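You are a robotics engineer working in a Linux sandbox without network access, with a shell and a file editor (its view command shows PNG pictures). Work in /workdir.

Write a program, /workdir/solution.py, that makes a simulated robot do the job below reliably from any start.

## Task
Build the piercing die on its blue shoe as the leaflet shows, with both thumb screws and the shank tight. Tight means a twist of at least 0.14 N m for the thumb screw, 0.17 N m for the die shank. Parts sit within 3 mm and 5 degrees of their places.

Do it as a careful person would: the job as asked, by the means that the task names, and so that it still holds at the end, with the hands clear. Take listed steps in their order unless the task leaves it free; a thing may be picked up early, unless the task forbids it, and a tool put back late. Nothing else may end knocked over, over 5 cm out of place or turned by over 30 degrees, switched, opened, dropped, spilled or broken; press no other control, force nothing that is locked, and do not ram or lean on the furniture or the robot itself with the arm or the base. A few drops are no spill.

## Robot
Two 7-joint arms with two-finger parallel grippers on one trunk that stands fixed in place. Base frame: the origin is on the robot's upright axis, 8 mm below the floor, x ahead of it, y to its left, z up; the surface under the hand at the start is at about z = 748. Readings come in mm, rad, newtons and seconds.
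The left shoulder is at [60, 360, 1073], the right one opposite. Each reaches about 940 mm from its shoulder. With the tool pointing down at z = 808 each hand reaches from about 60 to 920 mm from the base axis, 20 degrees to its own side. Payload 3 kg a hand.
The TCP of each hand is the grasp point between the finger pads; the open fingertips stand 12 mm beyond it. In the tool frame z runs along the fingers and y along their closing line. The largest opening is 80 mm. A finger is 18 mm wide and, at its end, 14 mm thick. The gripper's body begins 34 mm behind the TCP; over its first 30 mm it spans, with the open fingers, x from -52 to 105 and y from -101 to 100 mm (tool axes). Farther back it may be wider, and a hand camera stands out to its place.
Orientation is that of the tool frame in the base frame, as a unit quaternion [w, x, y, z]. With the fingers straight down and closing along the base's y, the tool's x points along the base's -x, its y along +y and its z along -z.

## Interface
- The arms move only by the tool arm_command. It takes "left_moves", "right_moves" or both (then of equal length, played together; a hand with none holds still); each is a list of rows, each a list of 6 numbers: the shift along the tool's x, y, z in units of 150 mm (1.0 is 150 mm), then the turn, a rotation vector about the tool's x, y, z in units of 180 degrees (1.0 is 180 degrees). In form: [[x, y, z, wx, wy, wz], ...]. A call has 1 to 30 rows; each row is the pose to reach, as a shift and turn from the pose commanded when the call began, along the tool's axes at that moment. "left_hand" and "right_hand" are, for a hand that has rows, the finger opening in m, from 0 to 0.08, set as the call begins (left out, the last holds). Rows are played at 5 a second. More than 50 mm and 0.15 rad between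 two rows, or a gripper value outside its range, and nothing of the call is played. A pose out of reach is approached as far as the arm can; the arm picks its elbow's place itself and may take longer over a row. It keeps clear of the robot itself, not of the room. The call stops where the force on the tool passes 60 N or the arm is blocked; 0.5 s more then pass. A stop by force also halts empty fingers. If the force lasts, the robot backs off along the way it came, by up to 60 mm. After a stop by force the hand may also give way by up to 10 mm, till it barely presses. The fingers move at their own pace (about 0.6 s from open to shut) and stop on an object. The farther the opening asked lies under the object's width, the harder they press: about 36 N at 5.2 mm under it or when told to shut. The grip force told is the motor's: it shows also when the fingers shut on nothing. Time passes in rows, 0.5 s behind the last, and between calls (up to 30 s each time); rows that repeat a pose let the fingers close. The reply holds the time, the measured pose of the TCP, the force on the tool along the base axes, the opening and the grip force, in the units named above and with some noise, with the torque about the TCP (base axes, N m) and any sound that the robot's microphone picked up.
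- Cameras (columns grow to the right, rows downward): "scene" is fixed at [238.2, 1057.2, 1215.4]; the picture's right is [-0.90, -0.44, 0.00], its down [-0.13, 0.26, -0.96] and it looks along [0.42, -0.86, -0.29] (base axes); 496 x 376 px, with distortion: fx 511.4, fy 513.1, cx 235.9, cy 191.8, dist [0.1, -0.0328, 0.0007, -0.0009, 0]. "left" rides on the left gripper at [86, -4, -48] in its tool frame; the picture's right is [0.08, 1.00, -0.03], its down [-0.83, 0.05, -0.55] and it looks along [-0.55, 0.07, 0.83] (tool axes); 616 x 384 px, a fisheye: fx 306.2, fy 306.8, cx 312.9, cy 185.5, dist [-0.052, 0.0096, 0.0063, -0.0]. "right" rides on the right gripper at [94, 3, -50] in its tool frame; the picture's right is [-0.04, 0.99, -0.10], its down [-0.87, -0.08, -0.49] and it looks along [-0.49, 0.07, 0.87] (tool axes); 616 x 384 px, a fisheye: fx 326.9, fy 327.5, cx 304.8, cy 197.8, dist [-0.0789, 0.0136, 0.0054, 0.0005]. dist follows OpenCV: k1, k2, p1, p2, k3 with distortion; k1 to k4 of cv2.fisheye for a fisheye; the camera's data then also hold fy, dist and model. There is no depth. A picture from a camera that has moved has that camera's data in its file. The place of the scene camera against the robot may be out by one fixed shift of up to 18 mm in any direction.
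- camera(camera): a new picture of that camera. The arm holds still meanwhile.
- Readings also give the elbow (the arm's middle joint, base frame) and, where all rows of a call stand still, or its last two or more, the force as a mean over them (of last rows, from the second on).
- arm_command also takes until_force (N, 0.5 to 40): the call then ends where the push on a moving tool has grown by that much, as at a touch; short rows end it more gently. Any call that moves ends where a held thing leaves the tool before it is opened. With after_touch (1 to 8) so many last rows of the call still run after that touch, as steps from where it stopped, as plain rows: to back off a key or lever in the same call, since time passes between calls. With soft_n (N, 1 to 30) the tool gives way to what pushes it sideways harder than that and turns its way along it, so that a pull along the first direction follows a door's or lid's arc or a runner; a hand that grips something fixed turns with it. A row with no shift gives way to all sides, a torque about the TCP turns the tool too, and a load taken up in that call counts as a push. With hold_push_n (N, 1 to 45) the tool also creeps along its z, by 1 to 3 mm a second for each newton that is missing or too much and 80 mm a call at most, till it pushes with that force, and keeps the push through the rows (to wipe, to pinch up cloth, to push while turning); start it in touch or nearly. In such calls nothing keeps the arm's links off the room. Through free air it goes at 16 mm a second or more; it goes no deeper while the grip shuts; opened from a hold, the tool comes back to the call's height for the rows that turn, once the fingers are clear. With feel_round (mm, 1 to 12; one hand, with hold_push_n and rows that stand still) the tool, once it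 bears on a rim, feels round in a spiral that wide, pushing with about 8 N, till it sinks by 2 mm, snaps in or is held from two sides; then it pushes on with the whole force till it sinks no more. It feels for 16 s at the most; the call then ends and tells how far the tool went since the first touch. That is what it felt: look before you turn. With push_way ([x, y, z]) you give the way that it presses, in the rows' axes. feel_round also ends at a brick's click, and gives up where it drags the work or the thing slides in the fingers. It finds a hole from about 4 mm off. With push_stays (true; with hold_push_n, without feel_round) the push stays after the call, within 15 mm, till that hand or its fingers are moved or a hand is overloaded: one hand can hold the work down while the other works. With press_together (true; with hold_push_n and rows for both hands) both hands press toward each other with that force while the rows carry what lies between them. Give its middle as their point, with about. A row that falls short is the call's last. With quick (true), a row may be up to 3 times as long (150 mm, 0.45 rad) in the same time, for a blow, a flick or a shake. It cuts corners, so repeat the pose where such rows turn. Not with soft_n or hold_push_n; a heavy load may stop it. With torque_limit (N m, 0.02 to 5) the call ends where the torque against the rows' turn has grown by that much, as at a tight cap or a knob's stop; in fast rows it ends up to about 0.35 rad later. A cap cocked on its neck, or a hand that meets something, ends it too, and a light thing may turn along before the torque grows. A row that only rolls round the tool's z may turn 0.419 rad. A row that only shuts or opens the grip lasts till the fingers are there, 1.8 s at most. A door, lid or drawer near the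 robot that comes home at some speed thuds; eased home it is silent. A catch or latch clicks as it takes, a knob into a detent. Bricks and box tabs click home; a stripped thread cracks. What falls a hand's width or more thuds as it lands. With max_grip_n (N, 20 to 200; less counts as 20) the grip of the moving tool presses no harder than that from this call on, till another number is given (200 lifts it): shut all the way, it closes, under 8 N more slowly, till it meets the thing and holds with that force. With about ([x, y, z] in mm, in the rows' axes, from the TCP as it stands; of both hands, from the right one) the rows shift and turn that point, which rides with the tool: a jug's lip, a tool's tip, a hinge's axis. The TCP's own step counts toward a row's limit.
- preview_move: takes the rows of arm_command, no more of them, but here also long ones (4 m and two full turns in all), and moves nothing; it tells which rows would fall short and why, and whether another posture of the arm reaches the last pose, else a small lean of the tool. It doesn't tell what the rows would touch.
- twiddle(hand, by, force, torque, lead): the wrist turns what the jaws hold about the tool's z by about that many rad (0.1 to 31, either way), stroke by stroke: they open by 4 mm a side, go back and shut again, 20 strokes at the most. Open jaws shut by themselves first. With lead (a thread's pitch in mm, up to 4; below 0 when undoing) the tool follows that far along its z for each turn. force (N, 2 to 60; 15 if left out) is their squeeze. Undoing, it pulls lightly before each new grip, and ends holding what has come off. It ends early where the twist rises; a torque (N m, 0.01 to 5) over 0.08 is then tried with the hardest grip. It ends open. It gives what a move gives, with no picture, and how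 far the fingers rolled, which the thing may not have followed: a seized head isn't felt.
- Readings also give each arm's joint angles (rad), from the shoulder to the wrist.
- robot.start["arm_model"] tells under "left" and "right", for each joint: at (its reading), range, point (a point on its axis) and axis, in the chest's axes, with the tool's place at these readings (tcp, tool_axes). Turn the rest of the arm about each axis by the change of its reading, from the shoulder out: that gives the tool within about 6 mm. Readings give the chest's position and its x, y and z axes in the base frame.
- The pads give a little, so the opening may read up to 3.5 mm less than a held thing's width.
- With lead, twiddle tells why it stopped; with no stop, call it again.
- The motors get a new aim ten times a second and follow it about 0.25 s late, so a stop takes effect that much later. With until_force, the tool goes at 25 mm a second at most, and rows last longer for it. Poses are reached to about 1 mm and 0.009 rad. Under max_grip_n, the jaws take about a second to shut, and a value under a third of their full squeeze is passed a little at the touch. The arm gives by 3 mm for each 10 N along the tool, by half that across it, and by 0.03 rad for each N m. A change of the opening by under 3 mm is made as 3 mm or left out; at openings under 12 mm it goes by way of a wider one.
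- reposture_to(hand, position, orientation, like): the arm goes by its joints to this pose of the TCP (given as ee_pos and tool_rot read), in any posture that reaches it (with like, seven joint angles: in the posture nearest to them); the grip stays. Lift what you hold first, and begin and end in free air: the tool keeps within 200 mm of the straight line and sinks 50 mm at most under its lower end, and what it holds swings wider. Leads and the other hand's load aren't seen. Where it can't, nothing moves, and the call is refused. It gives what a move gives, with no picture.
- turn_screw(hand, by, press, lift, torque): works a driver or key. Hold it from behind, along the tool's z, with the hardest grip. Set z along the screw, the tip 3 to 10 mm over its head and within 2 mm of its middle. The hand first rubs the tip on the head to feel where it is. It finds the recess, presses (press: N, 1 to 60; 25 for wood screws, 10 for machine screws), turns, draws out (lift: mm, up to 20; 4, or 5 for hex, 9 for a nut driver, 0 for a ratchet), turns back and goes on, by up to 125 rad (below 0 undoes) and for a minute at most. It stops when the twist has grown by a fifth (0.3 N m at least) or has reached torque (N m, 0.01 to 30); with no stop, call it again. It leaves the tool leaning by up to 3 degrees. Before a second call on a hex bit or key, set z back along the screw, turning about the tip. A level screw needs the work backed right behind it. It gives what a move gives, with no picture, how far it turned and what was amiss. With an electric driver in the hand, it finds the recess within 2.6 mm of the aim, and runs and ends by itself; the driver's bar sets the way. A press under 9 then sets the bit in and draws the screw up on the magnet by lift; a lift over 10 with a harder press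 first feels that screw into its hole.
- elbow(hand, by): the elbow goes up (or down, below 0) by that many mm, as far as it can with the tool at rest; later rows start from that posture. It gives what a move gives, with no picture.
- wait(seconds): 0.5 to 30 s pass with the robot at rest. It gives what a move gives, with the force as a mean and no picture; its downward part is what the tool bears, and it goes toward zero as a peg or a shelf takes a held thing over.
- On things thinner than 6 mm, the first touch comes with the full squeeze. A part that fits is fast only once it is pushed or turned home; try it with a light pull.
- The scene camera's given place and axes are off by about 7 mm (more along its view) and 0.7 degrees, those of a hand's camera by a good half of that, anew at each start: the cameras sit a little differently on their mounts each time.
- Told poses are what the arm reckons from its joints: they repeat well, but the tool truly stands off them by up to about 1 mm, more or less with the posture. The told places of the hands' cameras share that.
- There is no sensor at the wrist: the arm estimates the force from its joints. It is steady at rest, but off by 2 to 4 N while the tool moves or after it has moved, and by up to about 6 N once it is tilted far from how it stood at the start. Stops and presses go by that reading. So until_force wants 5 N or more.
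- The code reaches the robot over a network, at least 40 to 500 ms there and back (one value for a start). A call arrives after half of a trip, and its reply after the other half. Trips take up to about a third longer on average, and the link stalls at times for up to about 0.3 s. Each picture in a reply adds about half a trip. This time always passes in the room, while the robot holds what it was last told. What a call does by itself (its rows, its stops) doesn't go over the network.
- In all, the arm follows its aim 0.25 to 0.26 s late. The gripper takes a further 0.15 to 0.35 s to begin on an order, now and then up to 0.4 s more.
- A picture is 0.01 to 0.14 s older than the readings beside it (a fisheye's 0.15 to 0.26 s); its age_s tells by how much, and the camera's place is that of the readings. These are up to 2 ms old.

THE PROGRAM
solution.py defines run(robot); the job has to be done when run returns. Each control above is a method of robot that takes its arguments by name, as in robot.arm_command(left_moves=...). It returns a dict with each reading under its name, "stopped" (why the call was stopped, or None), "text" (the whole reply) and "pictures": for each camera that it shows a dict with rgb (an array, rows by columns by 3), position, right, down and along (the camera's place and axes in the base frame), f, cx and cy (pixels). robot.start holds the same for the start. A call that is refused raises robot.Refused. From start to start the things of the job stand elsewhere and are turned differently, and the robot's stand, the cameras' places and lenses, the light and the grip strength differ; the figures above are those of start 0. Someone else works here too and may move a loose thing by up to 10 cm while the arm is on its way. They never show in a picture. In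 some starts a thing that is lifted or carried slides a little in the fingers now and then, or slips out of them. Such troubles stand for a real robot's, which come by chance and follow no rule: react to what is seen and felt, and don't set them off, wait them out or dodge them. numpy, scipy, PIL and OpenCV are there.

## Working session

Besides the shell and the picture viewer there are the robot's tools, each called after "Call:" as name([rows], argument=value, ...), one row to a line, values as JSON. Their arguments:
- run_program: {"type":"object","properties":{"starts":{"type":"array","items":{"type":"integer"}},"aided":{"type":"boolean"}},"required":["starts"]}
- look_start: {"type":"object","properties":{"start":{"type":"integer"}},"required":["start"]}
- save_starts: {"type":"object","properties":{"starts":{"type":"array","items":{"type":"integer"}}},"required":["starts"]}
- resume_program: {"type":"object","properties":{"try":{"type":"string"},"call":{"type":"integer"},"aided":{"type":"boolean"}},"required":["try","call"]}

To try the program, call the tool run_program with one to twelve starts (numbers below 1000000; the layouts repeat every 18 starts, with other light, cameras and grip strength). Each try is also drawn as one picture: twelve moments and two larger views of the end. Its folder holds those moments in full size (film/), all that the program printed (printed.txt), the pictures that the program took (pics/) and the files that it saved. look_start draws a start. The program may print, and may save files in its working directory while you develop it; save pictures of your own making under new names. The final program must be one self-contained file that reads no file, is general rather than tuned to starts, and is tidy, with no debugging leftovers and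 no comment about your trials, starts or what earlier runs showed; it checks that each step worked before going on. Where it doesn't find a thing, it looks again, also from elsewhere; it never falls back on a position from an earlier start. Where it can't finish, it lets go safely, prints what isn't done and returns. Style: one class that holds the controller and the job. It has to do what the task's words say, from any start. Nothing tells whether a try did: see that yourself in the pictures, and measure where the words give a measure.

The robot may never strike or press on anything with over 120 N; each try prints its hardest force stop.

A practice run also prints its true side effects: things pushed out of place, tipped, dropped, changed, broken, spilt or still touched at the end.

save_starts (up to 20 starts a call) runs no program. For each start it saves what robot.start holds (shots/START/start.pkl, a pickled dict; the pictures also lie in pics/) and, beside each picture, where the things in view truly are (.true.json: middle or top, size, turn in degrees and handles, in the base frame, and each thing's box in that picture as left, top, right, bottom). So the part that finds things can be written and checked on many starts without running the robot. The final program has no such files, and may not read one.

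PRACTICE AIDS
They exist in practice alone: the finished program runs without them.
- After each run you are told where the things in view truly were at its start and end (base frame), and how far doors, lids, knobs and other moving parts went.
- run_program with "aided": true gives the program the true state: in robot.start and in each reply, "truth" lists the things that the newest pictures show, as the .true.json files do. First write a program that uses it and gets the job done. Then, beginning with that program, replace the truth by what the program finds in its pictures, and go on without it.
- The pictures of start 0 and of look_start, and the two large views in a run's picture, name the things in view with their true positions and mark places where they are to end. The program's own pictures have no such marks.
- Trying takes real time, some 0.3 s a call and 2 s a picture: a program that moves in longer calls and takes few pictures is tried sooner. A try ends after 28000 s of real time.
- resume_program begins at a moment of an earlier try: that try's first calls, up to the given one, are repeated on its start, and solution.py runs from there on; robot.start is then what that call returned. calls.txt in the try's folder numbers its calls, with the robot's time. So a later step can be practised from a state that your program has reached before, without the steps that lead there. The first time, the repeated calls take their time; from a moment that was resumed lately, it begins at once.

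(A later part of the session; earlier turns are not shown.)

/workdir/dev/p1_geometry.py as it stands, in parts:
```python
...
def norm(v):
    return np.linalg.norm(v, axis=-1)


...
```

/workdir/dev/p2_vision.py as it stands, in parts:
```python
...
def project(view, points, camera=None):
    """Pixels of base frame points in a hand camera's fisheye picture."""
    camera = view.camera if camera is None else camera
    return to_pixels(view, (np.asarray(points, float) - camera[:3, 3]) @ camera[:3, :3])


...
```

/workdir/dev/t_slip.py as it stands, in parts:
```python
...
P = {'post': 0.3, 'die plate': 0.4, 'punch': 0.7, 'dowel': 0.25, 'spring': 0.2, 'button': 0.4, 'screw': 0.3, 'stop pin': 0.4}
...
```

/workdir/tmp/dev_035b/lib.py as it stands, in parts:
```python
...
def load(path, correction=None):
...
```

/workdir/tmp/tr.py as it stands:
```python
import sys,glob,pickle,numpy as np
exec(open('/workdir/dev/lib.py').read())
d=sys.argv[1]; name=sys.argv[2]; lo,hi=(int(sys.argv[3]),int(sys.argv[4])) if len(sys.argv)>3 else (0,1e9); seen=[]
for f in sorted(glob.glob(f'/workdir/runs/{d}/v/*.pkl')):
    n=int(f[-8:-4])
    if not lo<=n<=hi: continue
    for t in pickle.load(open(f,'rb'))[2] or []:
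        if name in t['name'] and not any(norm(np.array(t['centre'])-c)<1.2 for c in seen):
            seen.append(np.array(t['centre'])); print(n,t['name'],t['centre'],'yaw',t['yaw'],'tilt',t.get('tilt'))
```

```bash
cd /workdir && python tmp/tr.py 037_start337 dowel; python tmp/tr.py 037_start337 post; python tmp/tr.py 037_start337 spring; cat > tmp/where.py <<'E'
exec(open('/workdir/dev/lib.py').read())
# where.py RUN from to x y z [half] : crops round a point in the pictures that show it
d='/workdir/runs/'+sys.argv[1]; lo,hi=map(int,sys.argv[2:4]); P=np.array(list(map(float,sys.argv[4:7]))); H=float(sys.argv[7]) if len(sys.argv)>7 else 50; ims=[]
for f in sorted(glob.glob(d+'/v/*.pkl')):
    n=int(f[-8:-4])
    if not lo<=n<=hi: continue
    v=Record(**pickle.load(open(f,'rb'))[0]); r=norm(v.camera[:3,3]-P); px=project(v,P[None])[0]
    if not(10<px[0]<606 and 10<px[1]<374): continue
    rgb=cv2.imdecode(v.rgb,1); z=120/(H*v.focal[0]/r)
    im=cv2.warpAffine((255*(rgb/255.)**0.75).astype('uint8'),np.array([[z,0,120-z*px[0]],[0,z,120-z*px[1]]]),(240,240),flags=cv2.INTER_CUBIC)
    cv2.putText(im,f'{n} d{r:.0f}',(3,14),0,0.5,(255,0,0),1); ims.append((r,n,im))
ims=[i[2] for i in sorted(sorted(ims,key=lambda i:i[0])[:10],key=lambda i:i[1])]
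while len(ims)%5: ims.append(0*ims[0])
cv2.imwrite('/workdir/tmp/c.png',np.vstack([np.hstack(ims[i:i+5]) for i in range(0,len(ims),5)])[...,::-1])
E
python tmp/where.py 037_start337 352 885 600 55 751; awk '{n=substr($1,2)+0; if(n>=352&&n<=423) print}' runs/037_start337/log.txt | grep -E 'cand|visit' | awk '$NF>0.08 || /visit/' | cut -c1-130
```

```text
6 dowel pin [831.0, 212.0, 770.0] yaw -53.0 tilt 0
6 dowel pin [802.0, 179.0, 770.0] yaw 113.0 tilt 0
362 dowel pin [627.0, 9.0, 750.0] yaw -41.0 tilt 90
912 dowel pin [622.0, -169.0, 808.0] yaw -82.0 tilt 0
919 dowel pin [621.0, -169.0, 777.0] yaw -73.0 tilt 0
982 dowel pin [620.0, -168.0, 777.0] yaw -73.0 tilt 0
1156 dowel pin [620.0, -172.0, 777.0] yaw -74.0 tilt 0
1169 dowel pin [617.0, -172.0, 777.0] yaw -74.0 tilt 0
1442 dowel pin [618.0, -173.0, 777.0] yaw -74.0 tilt 1
1442 dowel pin [600.0, 54.0, 750.0] yaw 146.0 tilt 90
1445 dowel pin [599.0, 55.0, 751.0] yaw 146.0 tilt 90
2625 dowel pin [687.0, -185.0, 777.0] yaw -73.0 tilt 1
2639 dowel pin [755.0, -196.0, 777.0] yaw -73.0 tilt 1
2653 dowel pin [796.0, -203.0, 777.0] yaw -73.0 tilt 0
6 guide post [860.0, 174.0, 805.0] yaw 46.0 tilt 0
6 guide post [827.0, 136.0, 805.0] yaw -76.0 tilt 0
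1353 guide post [927.0, -53.0, 754.0] yaw -41.0 tilt 90
1442 guide post [574.0, 14.0, 754.0] yaw 129.0 tilt 90
6 lift spring [614.0, 16.0, 777.0] yaw -3.0 tilt 0
6 lift spring [673.0, -22.0, 777.0] yaw 115.0 tilt 0
362 lift spring [613.0, 18.0, 777.0] yaw -3.0 tilt 0
1442 lift spring [577.0, 50.0, 777.0] yaw -11.0 tilt 0
[365 t733 r688] cand dowel 2 0.718 0.827 627.000 7.400 0.000 0.982 0.454 0.262
[365 t733 r689] cand dowel hole 0.000 [831.26 211.65 788.72] 1.000 0.500 0.100
[365 t733 r689] cand dowel hole 0.000 [802.61 178.66 788.72] 1.000 0.500 0.100
[365 t733 r689] cand dowel hole 0.000 [773.96 145.67 788.72] 1.000 0.500 0.100
[365 t733 r690] cand dowel hole 1.000 [745.01 112.94 807.13] 1.000 0.500 0.100
[371 t743 r698] cand dowel 2 0.722 0.725 628.500 10.400 0.000 0.985 0.957 0.456
[371 t743 r699] cand dowel 2 0.480 0.507 619.500 1.400 2.174 0.970 1.000 0.225
[371 t743 r699] cand dowel 0 0.992 0.330 595.750 -191.742 23.165 0.985 1.000 0.105
[371 t743 r700] cand dowel hole 0.000 [831.26 211.65 788.72] 1.000 0.500 0.100
[371 t743 r700] cand dowel hole 0.000 [802.61 178.66 788.72] 1.000 0.500 0.100
[371 t743 r700] cand dowel hole 0.000 [773.96 145.67 788.72] 1.000 0.500 0.100
[371 t743 r701] cand dowel hole 0.000 [745.31 112.68 788.72] 1.000 0.500 0.100
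[401 t782 r728] cand dowel 2 0.708 0.900 628.000 8.000 0.000 0.978 0.378 0.244
[401 t782 r728] cand dowel 2 0.501 0.515 636.000 20.000 0.000 0.976 0.805 0.190
[401 t782 r728] cand dowel 2 0.377 0.531 626.000 28.000 0.000 0.972 1.000 0.229
[401 t782 r728] visit dowel 0.229 [624.59  32.42 750.07]
[409 t796 r738] cand dowel 2 0.716 0.794 628.592 7.921 0.000 0.979 0.530 0.287
[409 t796 r738] cand dowel 2 0.450 0.451 636.092 19.921 0.000 0.968 0.917 0.158
[409 t796 r738] cand dowel 0 0.513 0.469 600.250 -229.242 23.165 0.768 1.000 0.183
[409 t796 r738] cand dowel 2 0.520 0.500 568.750 -215.742 23.165 0.951 1.000 0.220
[409 t796 r739] cand dowel 2 0.480 0.423 583.750 -218.742 23.165 0.911 1.000 0.142
[409 t796 r739] cand dowel 0 0.709 0.356 844.344 42.378 22.519 0.717 1.000 0.091
[409 t796 r739] cand dowel 0 0.679 0.439 853.344 51.378 22.519 0.736 1.000 0.165
[409 t796 r739] cand dowel hole 0.000 [831.26 211.65 788.72] 1.000 0.500 0.100
[409 t796 r739] cand dowel hole 0.000 [802.61 178.66 788.72] 1.000 0.500 0.100
[409 t796 r740] cand dowel hole 1.000 [773.88 146.17 807.46] 1.000 0.500 0.100
[409 t796 r740] cand dowel hole 1.000 [744.84 113.15 788.72] 1.000 0.204 0.784
[409 t796 r741] visit dowel 0.000 [ 921.76 -126.68  764.26]
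[417 t815 r752] cand dowel 0 0.852 0.433 961.756 7.818 0.000 0.550 1.000 0.128
[417 t815 r752] visit dowel 0.000 [ 895.34 -284.64  764.  ]
[423 t823 r758] cand dowel 0 0.839 0.402 672.804 -312.443 11.292 0.864 1.000 0.167
[423 t823 r758] cand dowel 2 0.453 0.683 671.304 -304.943 11.292 0.972 1.000 0.373
[423 t823 r759] cand dowel 2 0.318 0.477 678.804 -328.943 11.292 0.968 1.000 0.175
[423 t823 r759] cand dowel hole 0.000 [831.26 211.65 788.72] 1.000 0.500 0.100
[423 t823 r759] cand dowel hole 0.000 [802.61 178.66 788.72] 1.000 0.500 0.100
[423 t823 r759] cand dowel hole 0.000 [773.96 145.67 788.72] 1.000 0.500 0.100
[423 t823 r759] cand dowel hole 0.000 [745.31 112.68 788.72] 1.000 0.500 0.100
[423 t823 r759] cand dowel hole 0.000 [ 601.55 -110.69  796.81] 1.000 0.500 0.100
[423 t823 r760] cand dowel hole 0.000 [ 621.94 -168.8   796.81] 1.000 0.500 0.100
```

View /workdir/tmp/c.png

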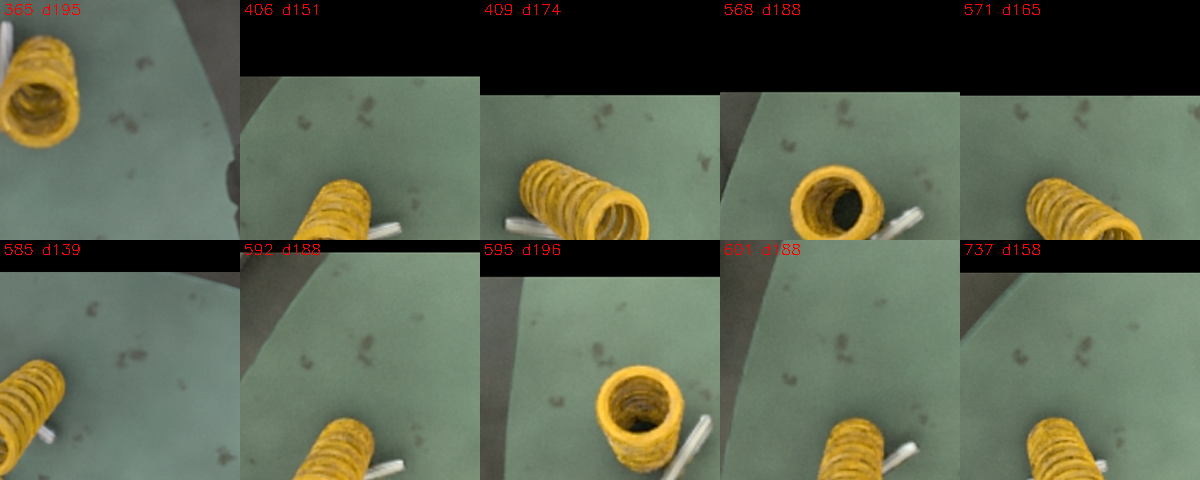

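```bash
cd /workdir && python tmp/where.py 037_start342 440 480 1050 -622 750 90; cp tmp/c.png tmp/c1.png; python tmp/where.py 037_start342 690 702 970 91 750 70; cp tmp/c.png tmp/c2.png; python tmp/where.py 037_start337 1434 1700 574 14 754 80; python - <<'E'
import cv2,numpy as np
cv2.imwrite('/workdir/tmp/c.png',np.vstack([cv2.imread(f'/workdir/tmp/{n}.png')[:k] for n,k in (('c1',240),('c2',240),('c',480))]))
E
./ev 037_start337 1340 1700; awk '{n=substr($1,2)+0; if(n>=1434&&n<=1600) print}' runs/037_start337/log.txt | grep -E 'cand|visit' | awk '$NF>0.11 || /visit/' | cut -c1-130; ./ev 037_start337 2594 2600
```

```text
[1347] INJECT post [707 6.7 928] 79
[1348] FAILURE the post slipped out of the fingers
[1356] DOUBT spring False
[1362] found spring 0.76 [673 -21 805] 1.00 0 
[1408] found post 0.41 [963 -12 754 ] 0.00 0 
[1422] confirm post 0.92 [0.93 0.88] [860 174 860] [ 0.37 0.44 -0.16]
[1425] confirm post 0.89 [0.93 0.86 0.87] [860 174 860] [0.02 0. 0.14]
[1434] INJECT post [619 -88 919] 70
[1435] FAILURE the post slipped out of the fingers
[1445 t2631 r2355] cand post 2 0.394 0.483 598.300 31.600 0.000 0.738 1.000 0.146
[1445 t2631 r2355] cand post 2 0.230 0.446 654.422 -133.341 44.071 0.984 1.000 0.140
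[1451 t2640 r2366] cand post 2 0.392 0.471 598.300 31.600 0.000 0.757 1.000 0.142
[1451 t2640 r2366] cand post 2 0.221 0.466 655.922 -128.841 42.137 0.975 1.000 0.151
[1481 t2680 r2405] cand post 2 0.311 0.524 584.000 20.000 0.000 0.657 1.000 0.143
[1481 t2680 r2405] cand post 2 0.251 0.677 974.000 52.000 0.000 0.624 1.000 0.198
[1481 t2680 r2406] visit post 0.143 [577.75  15.03 754.15]
[1489 t2696 r2416] cand post 2 0.421 0.475 586.250 22.032 0.000 0.701 1.000 0.137
[1489 t2696 r2417] visit post 0.017 [ 848.03 -152.44  797.39]
[1497 t2716 r2431] visit post 0.000 [818.29 492.17 797.33]
[1505 t2735 r2443] visit post 0.000 [ 859.33 -109.39  797.33]
[1513 t2750 r2453] visit post 0.000 [859.36 -95.59 797.3 ]
[1519 t2758 r2459] visit post 0.000 [605.54  38.25 754.13]
[1527 t2773 r2469] cand post 2 0.400 0.450 585.535 21.246 0.000 0.699 1.000 0.119
[1557 t2838 r2519] cand post 2 0.216 0.568 579.422 -47.841 22.984 0.500 1.000 0.113
[1573 t2873 r2542] cand post 2 0.418 0.487 594.952 27.806 0.000 0.735 1.000 0.151
[2594] FAILURE the post is not found
[2594] GIVEUP the post is not found
[2596] relay? post None None
[2596] FAILURE no hand gets at the post
[2598] relay? post None None
[2598] FAILURE no hand gets at the post
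[2600] relay? post None None
[2600] FAILURE no hand gets at the post
```

View /workdir/tmp/c.png

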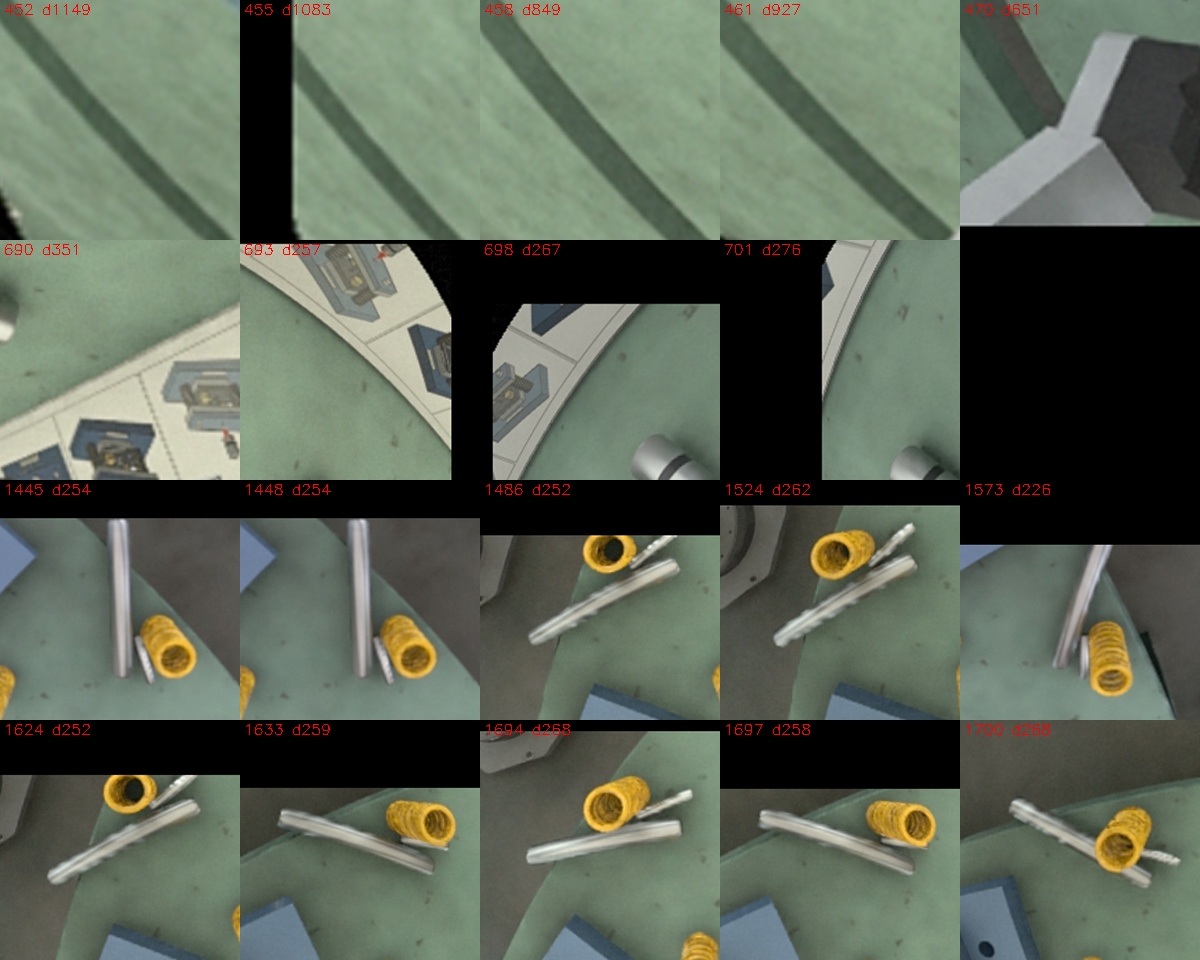

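```bash
cd /workdir; ls; wc -l dev/p*.py; cat final.sh; cat dev/p6_survey.py
```

```text
__pycache__
build.sh
dev
ev
final.sh
hard
lg
lgr
pics
runs
shots
solution.py
start0
tmp
   186 dev/p1_geometry.py
   245 dev/p2_vision.py
   289 dev/p3_fit.py
   361 dev/p4_arm.py
    85 dev/p5_look.py
   304 dev/p6_survey.py
   174 dev/p7_grip.py
   319 dev/p8_room.py
   326 dev/p9_job.py
  2289 total
#!/bin/sh
cd /workdir && { cat dev/p[1-9]*.py | grep -v -E '^\s*self\.(note|checkpoint)\(|^        old = slab.pose$'; printf '\n\ndef run(robot):\n    DieBuilder(robot).run()\n'; } > solution.py
python -m py_compile solution.py && wc -l solution.py

    # ------------------------------------------------------------------------ survey

    def overview(self, aside=0.):
        """Eight pictures of the bench from high above."""
        views = []
        for hand in HANDS:
            self.set_gap(hand, 80)
            for x, y in ((560, 390), (670, 370), (670, 80), (560, 100)):
                place = (x, (y + aside) * SIDE[hand], self.level + 280)
                self.travel(hand, frame(attitude(0, -0.1), place))
                views.append(self.picture(hand))
        return views

    def find_fixtures(self, views, levels):
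        """Finds the bench, the leaflet, the shoe and the block, trying some levels of the bench."""
        def search(plan, kind, half_turn):
            yaws = np.radians(np.arange(-half_turn, half_turn, 3) - 90)
            return (matches(plan, stencil(kind, 0, self.scale), yaws, 1) or [(0, 0, 0, 0)])[0]

        plans = [plan_view(views, *WORK_AREA, level, 2.5) for level in levels]
        plan = max(plans, key=lambda plan: search(plan, 'shoe', 90)[0])
        self.level = plan.grid[0, 0, 2]
        green = (plan.layer('bench', (0,)) > 0.7) & (plan.grid[..., 0] < 880)    # farther back, gaps do not show
        green = cv2.morphologyEx(np.uint8(green), cv2.MORPH_OPEN, np.ones((7, 7)))
        patches = cv2.connectedComponents(green)[1]
        front = plan.grid[patches == np.bincount(patches.ravel(), green.ravel()).argmax()][:, :2]
        self.bench = cv2.convexHull(np.float32([*front, *(front + (240, 0))]))[:, 0]
        for thing, half_turn in ((self.leaflet, 45), (self.shoe, 90), (self.block, 180)):
            score, x, y, yaw = search(plan, thing.kind, half_turn)
            self.note('fixture', thing.kind, score, x, y, np.degrees(yaw).round(), self.level)
            if not score:
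                raise Failure(f'the {thing.kind} is not found')
            thing.pose = frame(spin(yaw), (x, y, self.level))
            if thing is not self.leaflet:
                thing.pose = resting_pose(thing.kind, 0, self.scale, x, y, self.level, yaw)

    def inland(self, points):
        """How far points lie inside the edge of the bench."""
        inward = unit(np.roll(self.bench, -1, 0) - self.bench)[:, ::-1] * (-1, 1)
        return reduce(np.minimum, ((points[..., :2] - corner) @ way for corner, way in zip(self.bench, inward)))

    def best_views(self, views, pose, count=3):
        def merit(view):
            ray = view.camera[:3, 3] - pose[:3, 3]
            free = sample(view.free, project(view, pose[:3, 3] + circle(25, 8))[None]).mean()
            return free ** 2 * ray[2] / norm(ray) ** 2

        return sorted(views, key=merit)[-count:]

    def fit_resting(self, views, kind, pose, floor=0., windows=(4, 2, 1), level=True):
        """Fits a thing that rests level or askew. Long lying parts have vague edges, so their colour counts too."""
        spread = (3, 3, 0.7, 0, 0, 0.06, 0) if level else (3, 3, 3, 0.1, 0.1, 0.06, 0)
        axes = frame(pos=placed(pose, -SHAPES[kind].length / 2 * UP))
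        near = min(norm(view.camera[:3, 3] - axes[:3, 3]) for view in views) < 300
        vague = near and SHAPES[kind].plain and SHAPES[kind].length > 30 and abs(pose[2, 2]) < 0.7
        if vague and kind == 'spring':
            views = [coils_closed(view, axes[:3, 3]) for view in views]
        result = fit(views, kind, pose, self.scale, axes, spread, windows, floor)
        if vague:
            shown = [np.prod(coverage(view, kind, result.pose, self.scale)) for view in views]
            result.support, result.supports = max(result.support, min(shown)), np.maximum(result.supports, shown)
        return result

    def fit_upright(self, views, kind, pose, floor, reach):
        """Fits a part that stands in a hole or on its pins, up to reach higher than a pose."""
        poses = [shifted(pose, height * UP) for height in range(0, reach, 3)]
        result = max((fit(views, kind, pose, self.scale, pose, (0.7, 0.7, 1.5, 0, 0, 0.01, 0), (2, 1, 0.6), floor - 1)
                      for pose in poses), key=lambda result: result.support)
        if kind == 'punch':         # its empty seat is as dark and round as its head, but not as even
            head = placed(result.pose, np.vstack([circle(radius, 8) for radius in (1, 2, 3)]))
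            mottle = np.mean([sample(view.colours['light'], project(view, head)[None]).std() for view in views])
            even = 1 - ramp(mottle, 0.08, 0.16)
            result.support, result.supports = even * result.support, even * np.array(result.supports)
        return result

    def slot_pose(self, slot, kind):
        return self.block.pose @ frame(pos=np.r_[slot, SHAPES[kind].length - SLOT_DEPTH] * self.scale)

    def find_rack_parts(self, views):
        """The posts, dowels and punches in the block; the punches are the darker pins."""
        def brightness(slot):
            pose = self.slot_pose(slot, 'punch')
            points = placed(pose, np.vstack([circle(3, 6, z) for z in (-1, -4, -10)]))
            return np.mean([sample(view.colours['light'], project(view, points)[None])
                            for view in self.best_views(views, pose, 2)])

        self.block.pose = self.fit_resting(self.best_views(views, self.block.pose), 'block', self.block.pose).pose
        pins = sorted(PIN_SLOTS, key=brightness)
        self.note('pins', np.array([brightness(slot) for slot in pins]))
        for kind, slots in (('post', SLOTS['post']), ('punch', pins[:2]), ('dowel', pins[2:])):
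            for part, slot in zip(self.loose_parts(kind), slots):
                part.pose, part.floor, part.ground = self.slot_pose(slot, kind), self.block.pose[2, 3], ['wood']

    def loose_parts(self, *kinds):
        return [part for part in self.parts if part.seat is None and (not kinds or part.kind in kinds)]

    def lost_parts(self):
        return [part for part in self.parts if part.pose is None]

    def resting_fit(self, views, kind, tilt, x, y, floor, yaw):
        """The best fit of a part that rests near a place: flat, tipped on its thin end or propped on other things."""
        lying = tilt == np.pi / 2
        tilts = {tilt, tipped_tilt(kind) if lying else tilt}
        poses = [resting_pose(kind, t, self.scale, x, y, floor, yaw) for t in tilts]
        result = max((self.fit_resting(views, kind, pose) for pose in poses), key=lambda result: result.support)
        result.floor, obstacles = floor, self.obstacles()
        if any(part.last is not None for part in self.lost_parts()) and (lying or not SHAPES[kind].round):
            pose = propped(kind, result.pose, self.scale, self.level, obstacles[obstacles[:, 6] < floor + 45])
            askew = self.fit_resting(views, kind, pose, windows=(6, 4, 2, 1), level=False)
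            askew.floor = floor + placed(askew.pose - result.pose, -SHAPES[kind].length / 2 * UP)[2]
            if askew.support > result.support + (-0.05 if kind == 'spring' and abs(askew.floor - floor) > 3 else 0.15):
                return askew
        return result

    def on_surface(self, views, surface, kind, count):
        """Poses in which a part may rest on the free places of a surface, each with its merit."""
        views, plan, found = self.bare(views, surface.floor, surface.ground), surface.plan, []
        allowed = self.inland(plan.grid) > 3
        for prism in self.obstacles():
            allowed &= prism[6] < surface.floor + 2 or plan_distance(plan.grid, [prism])[..., 0] > 3
        if surface.thing:
            outside = plan_distance(plan.grid, prisms(surface.thing.kind, surface.thing.pose, self.scale)).min(-1)
            allowed &= outside < (2 if SHAPES[kind].round else SHAPES[kind].size[0] / 2)
        for tilt in resting_tilts(kind):
            yaws = range(0, 180, 3) if not SHAPES[kind].round else range(0, 360, 6) if tilt == np.pi / 2 else [0]
            for score, x, y, yaw in matches(plan, stencil(kind, tilt, self.scale), np.radians(yaws), count, allowed):
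                best = self.best_views(views, resting_pose(kind, tilt, self.scale, x, y, surface.floor, yaw), 2)
                result = self.resting_fit(best, kind, tilt, x, y, surface.floor, yaw)
                alone = max(coverage(view, kind, result.pose, self.scale)[1] for view in best)
                shown = ramp(max(edges.share for edges in result.edges), 0.3, 0.7)
                merit = min(score ** 0.3, 3 * score) * alone * shown * ramp(result.support, 0.25, 1) * (1 - tilt / 10)
                found.append(Record(merit=merit, kind=kind, pose=result.pose, floor=result.floor, ground=surface.ground,
                                    seat=None))
                self.note('cand', kind, round(tilt), score, result.support, x, y, result.floor - self.level, alone, shown, merit)
        return found

    def in_holes(self, views, kind):
        """The same for a part that has dropped into a slot of the block or onto one of its seats."""
        places = [(self.slot_pose(slot, kind), self.block, None) for slot in SLOTS.get(kind, ())]
        places += [(self.seat_pose(seat), self.base_of(seat), seat) for seat in self.open_seats() if seat.kind == kind]
        found = []
        for pose, base, seat in places:
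            floor, ground = base.pose[2, 3], [SHAPES[base.kind].colour]
            best = self.bare(self.best_views(views, pose, 2), pose[2, 3], ground)
            results = [(self.fit_upright(best, kind, pose, floor, 22), seat)]
            for way in circle(0.8, 8) if kind == 'button' else ():      # it can lie cocked in the mouth of its hole
                cocked = tilted(kind, shifted(pose, SHAPES[kind].length / 2 * UP), self.scale, way)
                results.append((self.fit_resting(best, kind, cocked, floor, (3, 1.5, 0.7), level=False), None))
            for result, seat in results:
                own = max(coverage(view, kind, result.pose, self.scale, floor)[0] for view in best)
                merit = ramp(min(result.supports), 0.45, 0.95) * (SHAPES[kind].colour == 'steel' or ramp(own, 0.3, 0.6))
                found.append(Record(merit=merit, kind=kind, pose=result.pose, floor=floor, ground=ground, seat=seat))
                self.note('cand', kind, 'hole', result.support, result.pose[:3, 3], result.pose[2, 2], own, merit)
        return found

    def find_parts(self, views, surfaces, parts, spare=1, sure=0.25):
        """Searches surfaces for those parts whose place is not known; gives the doubtful candidates."""
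        doubtful = []
        for surface in surfaces:
            cell = 2. if surface.area is WORK_AREA else 1.5
            bare = self.bare(views, surface.floor, surface.ground)
            surface.plan = plan_view(bare, *surface.area, surface.floor, cell)
        for kinds in SEARCH_ORDER:
            missing, found = [part for part in parts if part.kind in kinds and part.pose is None], []
            for kind in {part.kind for part in missing}:
                for surface in surfaces:
                    found += self.on_surface(views, surface, kind, len(missing) + spare)
                if len(surfaces) > 1 and any(part.last is not None for part in missing):
                    found += self.in_holes(views, kind)
            for candidate in sorted(found, key=lambda candidate: -candidate.merit):
                waiting = [part for part in missing if part.kind == candidate.kind and part.pose is None]
                if candidate.merit < sure:
                    doubtful.append(candidate)
                elif waiting and self.is_vacant(candidate):
                    self.adopt(waiting[0], candidate)
        return sorted(doubtful, key=lambda candidate: -candidate.merit)

    def adopt(self, part, candidate):
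        vars(part).update(pose=candidate.pose, floor=candidate.floor, ground=candidate.ground, missed=False)
        self.note('found', candidate.kind, candidate.merit, candidate.pose[:3, 3], candidate.pose[2, 2].round(1), round(candidate.floor - self.level), 'IN SEAT' * bool(candidate.seat))
        if candidate.seat:
            self.occupy(candidate.seat, part)
            candidate.seat.proud = candidate.pose[2, 3] - part.pose[2, 3]

    def is_vacant(self, candidate):
        if candidate.seat:
            return candidate.seat.part is None
        middle = placed(candidate.pose, np.outer((0.2, 0.5), -UP) * SHAPES[candidate.kind].length)
        heights = middle[:, 2:] if abs(candidate.pose[2, 2]) < 0.99 else candidate.floor + 2
        obstacles = self.obstacles()
        return not np.any((plan_distance(middle, obstacles) < 3) & (obstacles[:, 6] > heights))

    def nearer_hand(self, point):
        return min(HANDS, key=lambda hand: norm(self.shoulder[hand] - point))

    def surfaces(self, point, reach):
        """The level places round a point on which the lost parts may rest."""
        found = [Record(area=around(point, reach), floor=self.level, ground=[], thing=None)]
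        for thing in self.bearers([part for part in self.lost_parts() if part.last is not None]):
            if norm(thing.pose[:2, 3] - point[:2]) < (100 if SHAPES[thing.kind].round else reach + 60):
                ground = ['blue', 'wood' if SHAPES[thing.kind].round else SHAPES[thing.kind].colour]
                top = thing.pose[:3, 3]
                found.append(Record(area=around(top, 160), floor=top[2], ground=ground, thing=thing))
        return found

    def search_at(self, point, heights=(140, 170, 200, 240, 280)):
        """Looks for the lost parts round a point: on the bench, on top of things and in their holes."""
        with suppress(Failure):
            views = self.stereo(self.nearer_hand(point), circle(35, 8) + (*point[:2], self.level + 15), heights=heights)
            self.find_parts(views, self.surfaces(point, 170), self.parts, sure=0.3)

    def hiding_places(self):
        """The block, the shoe and points close behind them."""
        return [thing.pose[:3, 3] + reach * way for way in (0, *spin(np.array([0, 1, -1]))[..., 0])
                for thing, reach in ((self.block, 135), (self.shoe, 100))]

    def notice_moves(self, view):
        """Marks the loose slabs in whose place a picture shows the bare bench."""
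        for part in self.loose_parts():
            if part.pose is not None and not SHAPES[part.kind].round and part is not self.held[view.hand]:
                pixels = project(view, placed(part.pose, stencil(part.kind, 0, self.scale)[0][2]))[None]
                part.missed |= (sample(view.free, pixels) * sample(view.colours['bench'], pixels)).mean() > 0.5

    def search_bench(self, views, sure):
        """Finds the lost parts in pictures of the whole bench, with a close look where in doubt."""
        whole = Record(area=WORK_AREA, floor=self.level, ground=[], thing=None)
        visited = [np.zeros(3)]
        for candidate in self.find_parts(views, [whole], self.parts, 3, sure):
            wanted = any(part.kind == candidate.kind for part in self.lost_parts()) and self.is_vacant(candidate)
            if wanted and len(visited) < 9 and norm(np.array(visited) - candidate.pose[:3, 3]).min() > 50:
                visited.append(placed(candidate.pose, -SHAPES[candidate.kind].length / 2 * UP))
                self.note('visit', candidate.kind, candidate.merit, visited[-1])
                self.search_at(visited[-1])

    def likely_poses(self, slab, views):
        """Where pictures show a slab on the bench, near where it was and turned much the same."""
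        plan = plan_view(views, *around(slab.pose[:3, 3], 230), self.level)
        yaws = heading(slab.pose[:3, 0]) + np.radians(np.arange(-44, 45, 2))
        return [resting_pose(slab.kind, 0, self.scale, x, y, self.level, yaw)
                for _, x, y, yaw in matches(plan, stencil(slab.kind, 0, self.scale)[:2], yaws, 2)] + [slab.pose]

    def calibrate(self, hand):
        """Looks at the shoe from several sides to learn the camera's mount, the scale and the level."""
        views, sightings, guess = [], [], (self.shoe.pose, self.scale)
        points = SHAPES['shoe'].holes * (1.15, 1.15, 0)
        while len(views) < 10 and len(sightings) < 6:
            view = self.look(hand, placed(self.shoe.pose, points), heights=(170, 200, 235), unlike=views, room=25)
            views.append(view)
            result = max((fit([view], 'shoe', pose, self.scale, pose, (8, 8, 0, 0.01, 0.01, 0.05, 0.05),
                              (9, 5, 3, 2, 1, 0.5)) for pose in self.likely_poses(self.shoe, [view])),
                         key=lambda result: result.support)
            self.note('sighting', result.support)
            view.colours = view.shades = None       # only its pose and edges are needed from here on
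            if result.support > 0.7:
                sightings += result.edges
                self.correction[hand], self.shoe.pose, self.scale = adjust_camera(sightings, *guess)
                self.level = self.shoe.pose[2, 3] - SHAPES['shoe'].length * self.scale
        if len(sightings) < 4:
            raise Failure('the shoe is not seen clearly')
        self.note('calibrated', hand, self.correction[hand][:3], np.degrees(self.correction[hand][3:]), self.shoe.pose[:3, 3], np.degrees(heading(self.shoe.pose[:3, 1])), self.scale, self.level)
        return sightings

    def feel_level(self, hand, sightings):
        """Touches the shoe, which tells its height better than pictures do, and calibrates to that."""
        _, tool, gap = self.touch_pose(self.shoe, [hand])
        self.reach(hand, shifted(tool, 12 * UP))
        self.set_gap(hand, gap)
        touched = self.lower(hand, 30)
        self.press(hand, 8, [self.aim[hand]] * 4)
        error = self.fingertip_height(self.tool(hand), gap) - self.shoe.pose[2, 3]
        self.withdraw(hand)
        self.note('felt level', hand, error, tool[:3, 2], self.level + error)
        if touched and abs(error) < 7:
            felt = shifted(self.shoe.pose, error * UP)
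            self.correction[hand], self.shoe.pose, self.scale = adjust_camera(sightings, felt, self.scale, 0.05)
            self.level = self.shoe.pose[2, 3] - SHAPES['shoe'].length * self.scale
        self.note('calibrated', hand, self.correction[hand][:3], np.degrees(self.correction[hand][3:]), self.shoe.pose[:3, 3], self.scale, self.level, [round(t['foot_top_z'][0], 1) for t in self.robot.truth or [] if 'plate' in t['name']])

    def survey(self):
        """Finds the fixtures, calibrates the cameras on the shoe and finds the parts."""
        def label_brightness(pose):
            points = placed(pose, LABEL * self.scale)
            return sum(sample(view.colours['light'], project(view, points)[None]).mean()
                       for view in self.best_views(views, pose))

        def review():
            for view in views:
                view.camera = calibrated(view, self.correction[view.hand])
            measured = self.shoe.pose
            self.find_fixtures(views, [self.level])
            self.shoe.pose = measured
            self.find_rack_parts(views)

        views = self.overview()
        self.find_fixtures(views, self.level + np.array([-12, -2, 8]))
        sightings = {hand: self.calibrate(hand) for hand in HANDS[::-1]}
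        review()
        for hand in HANDS:
            with suppress(Failure):
                self.feel_level(hand, sightings.pop(hand))
        review()
        self.shoe.pose = max((self.shoe.pose @ turn for turn in symmetries('shoe')), key=label_brightness)
        self.search_bench(views, 0.33)
```

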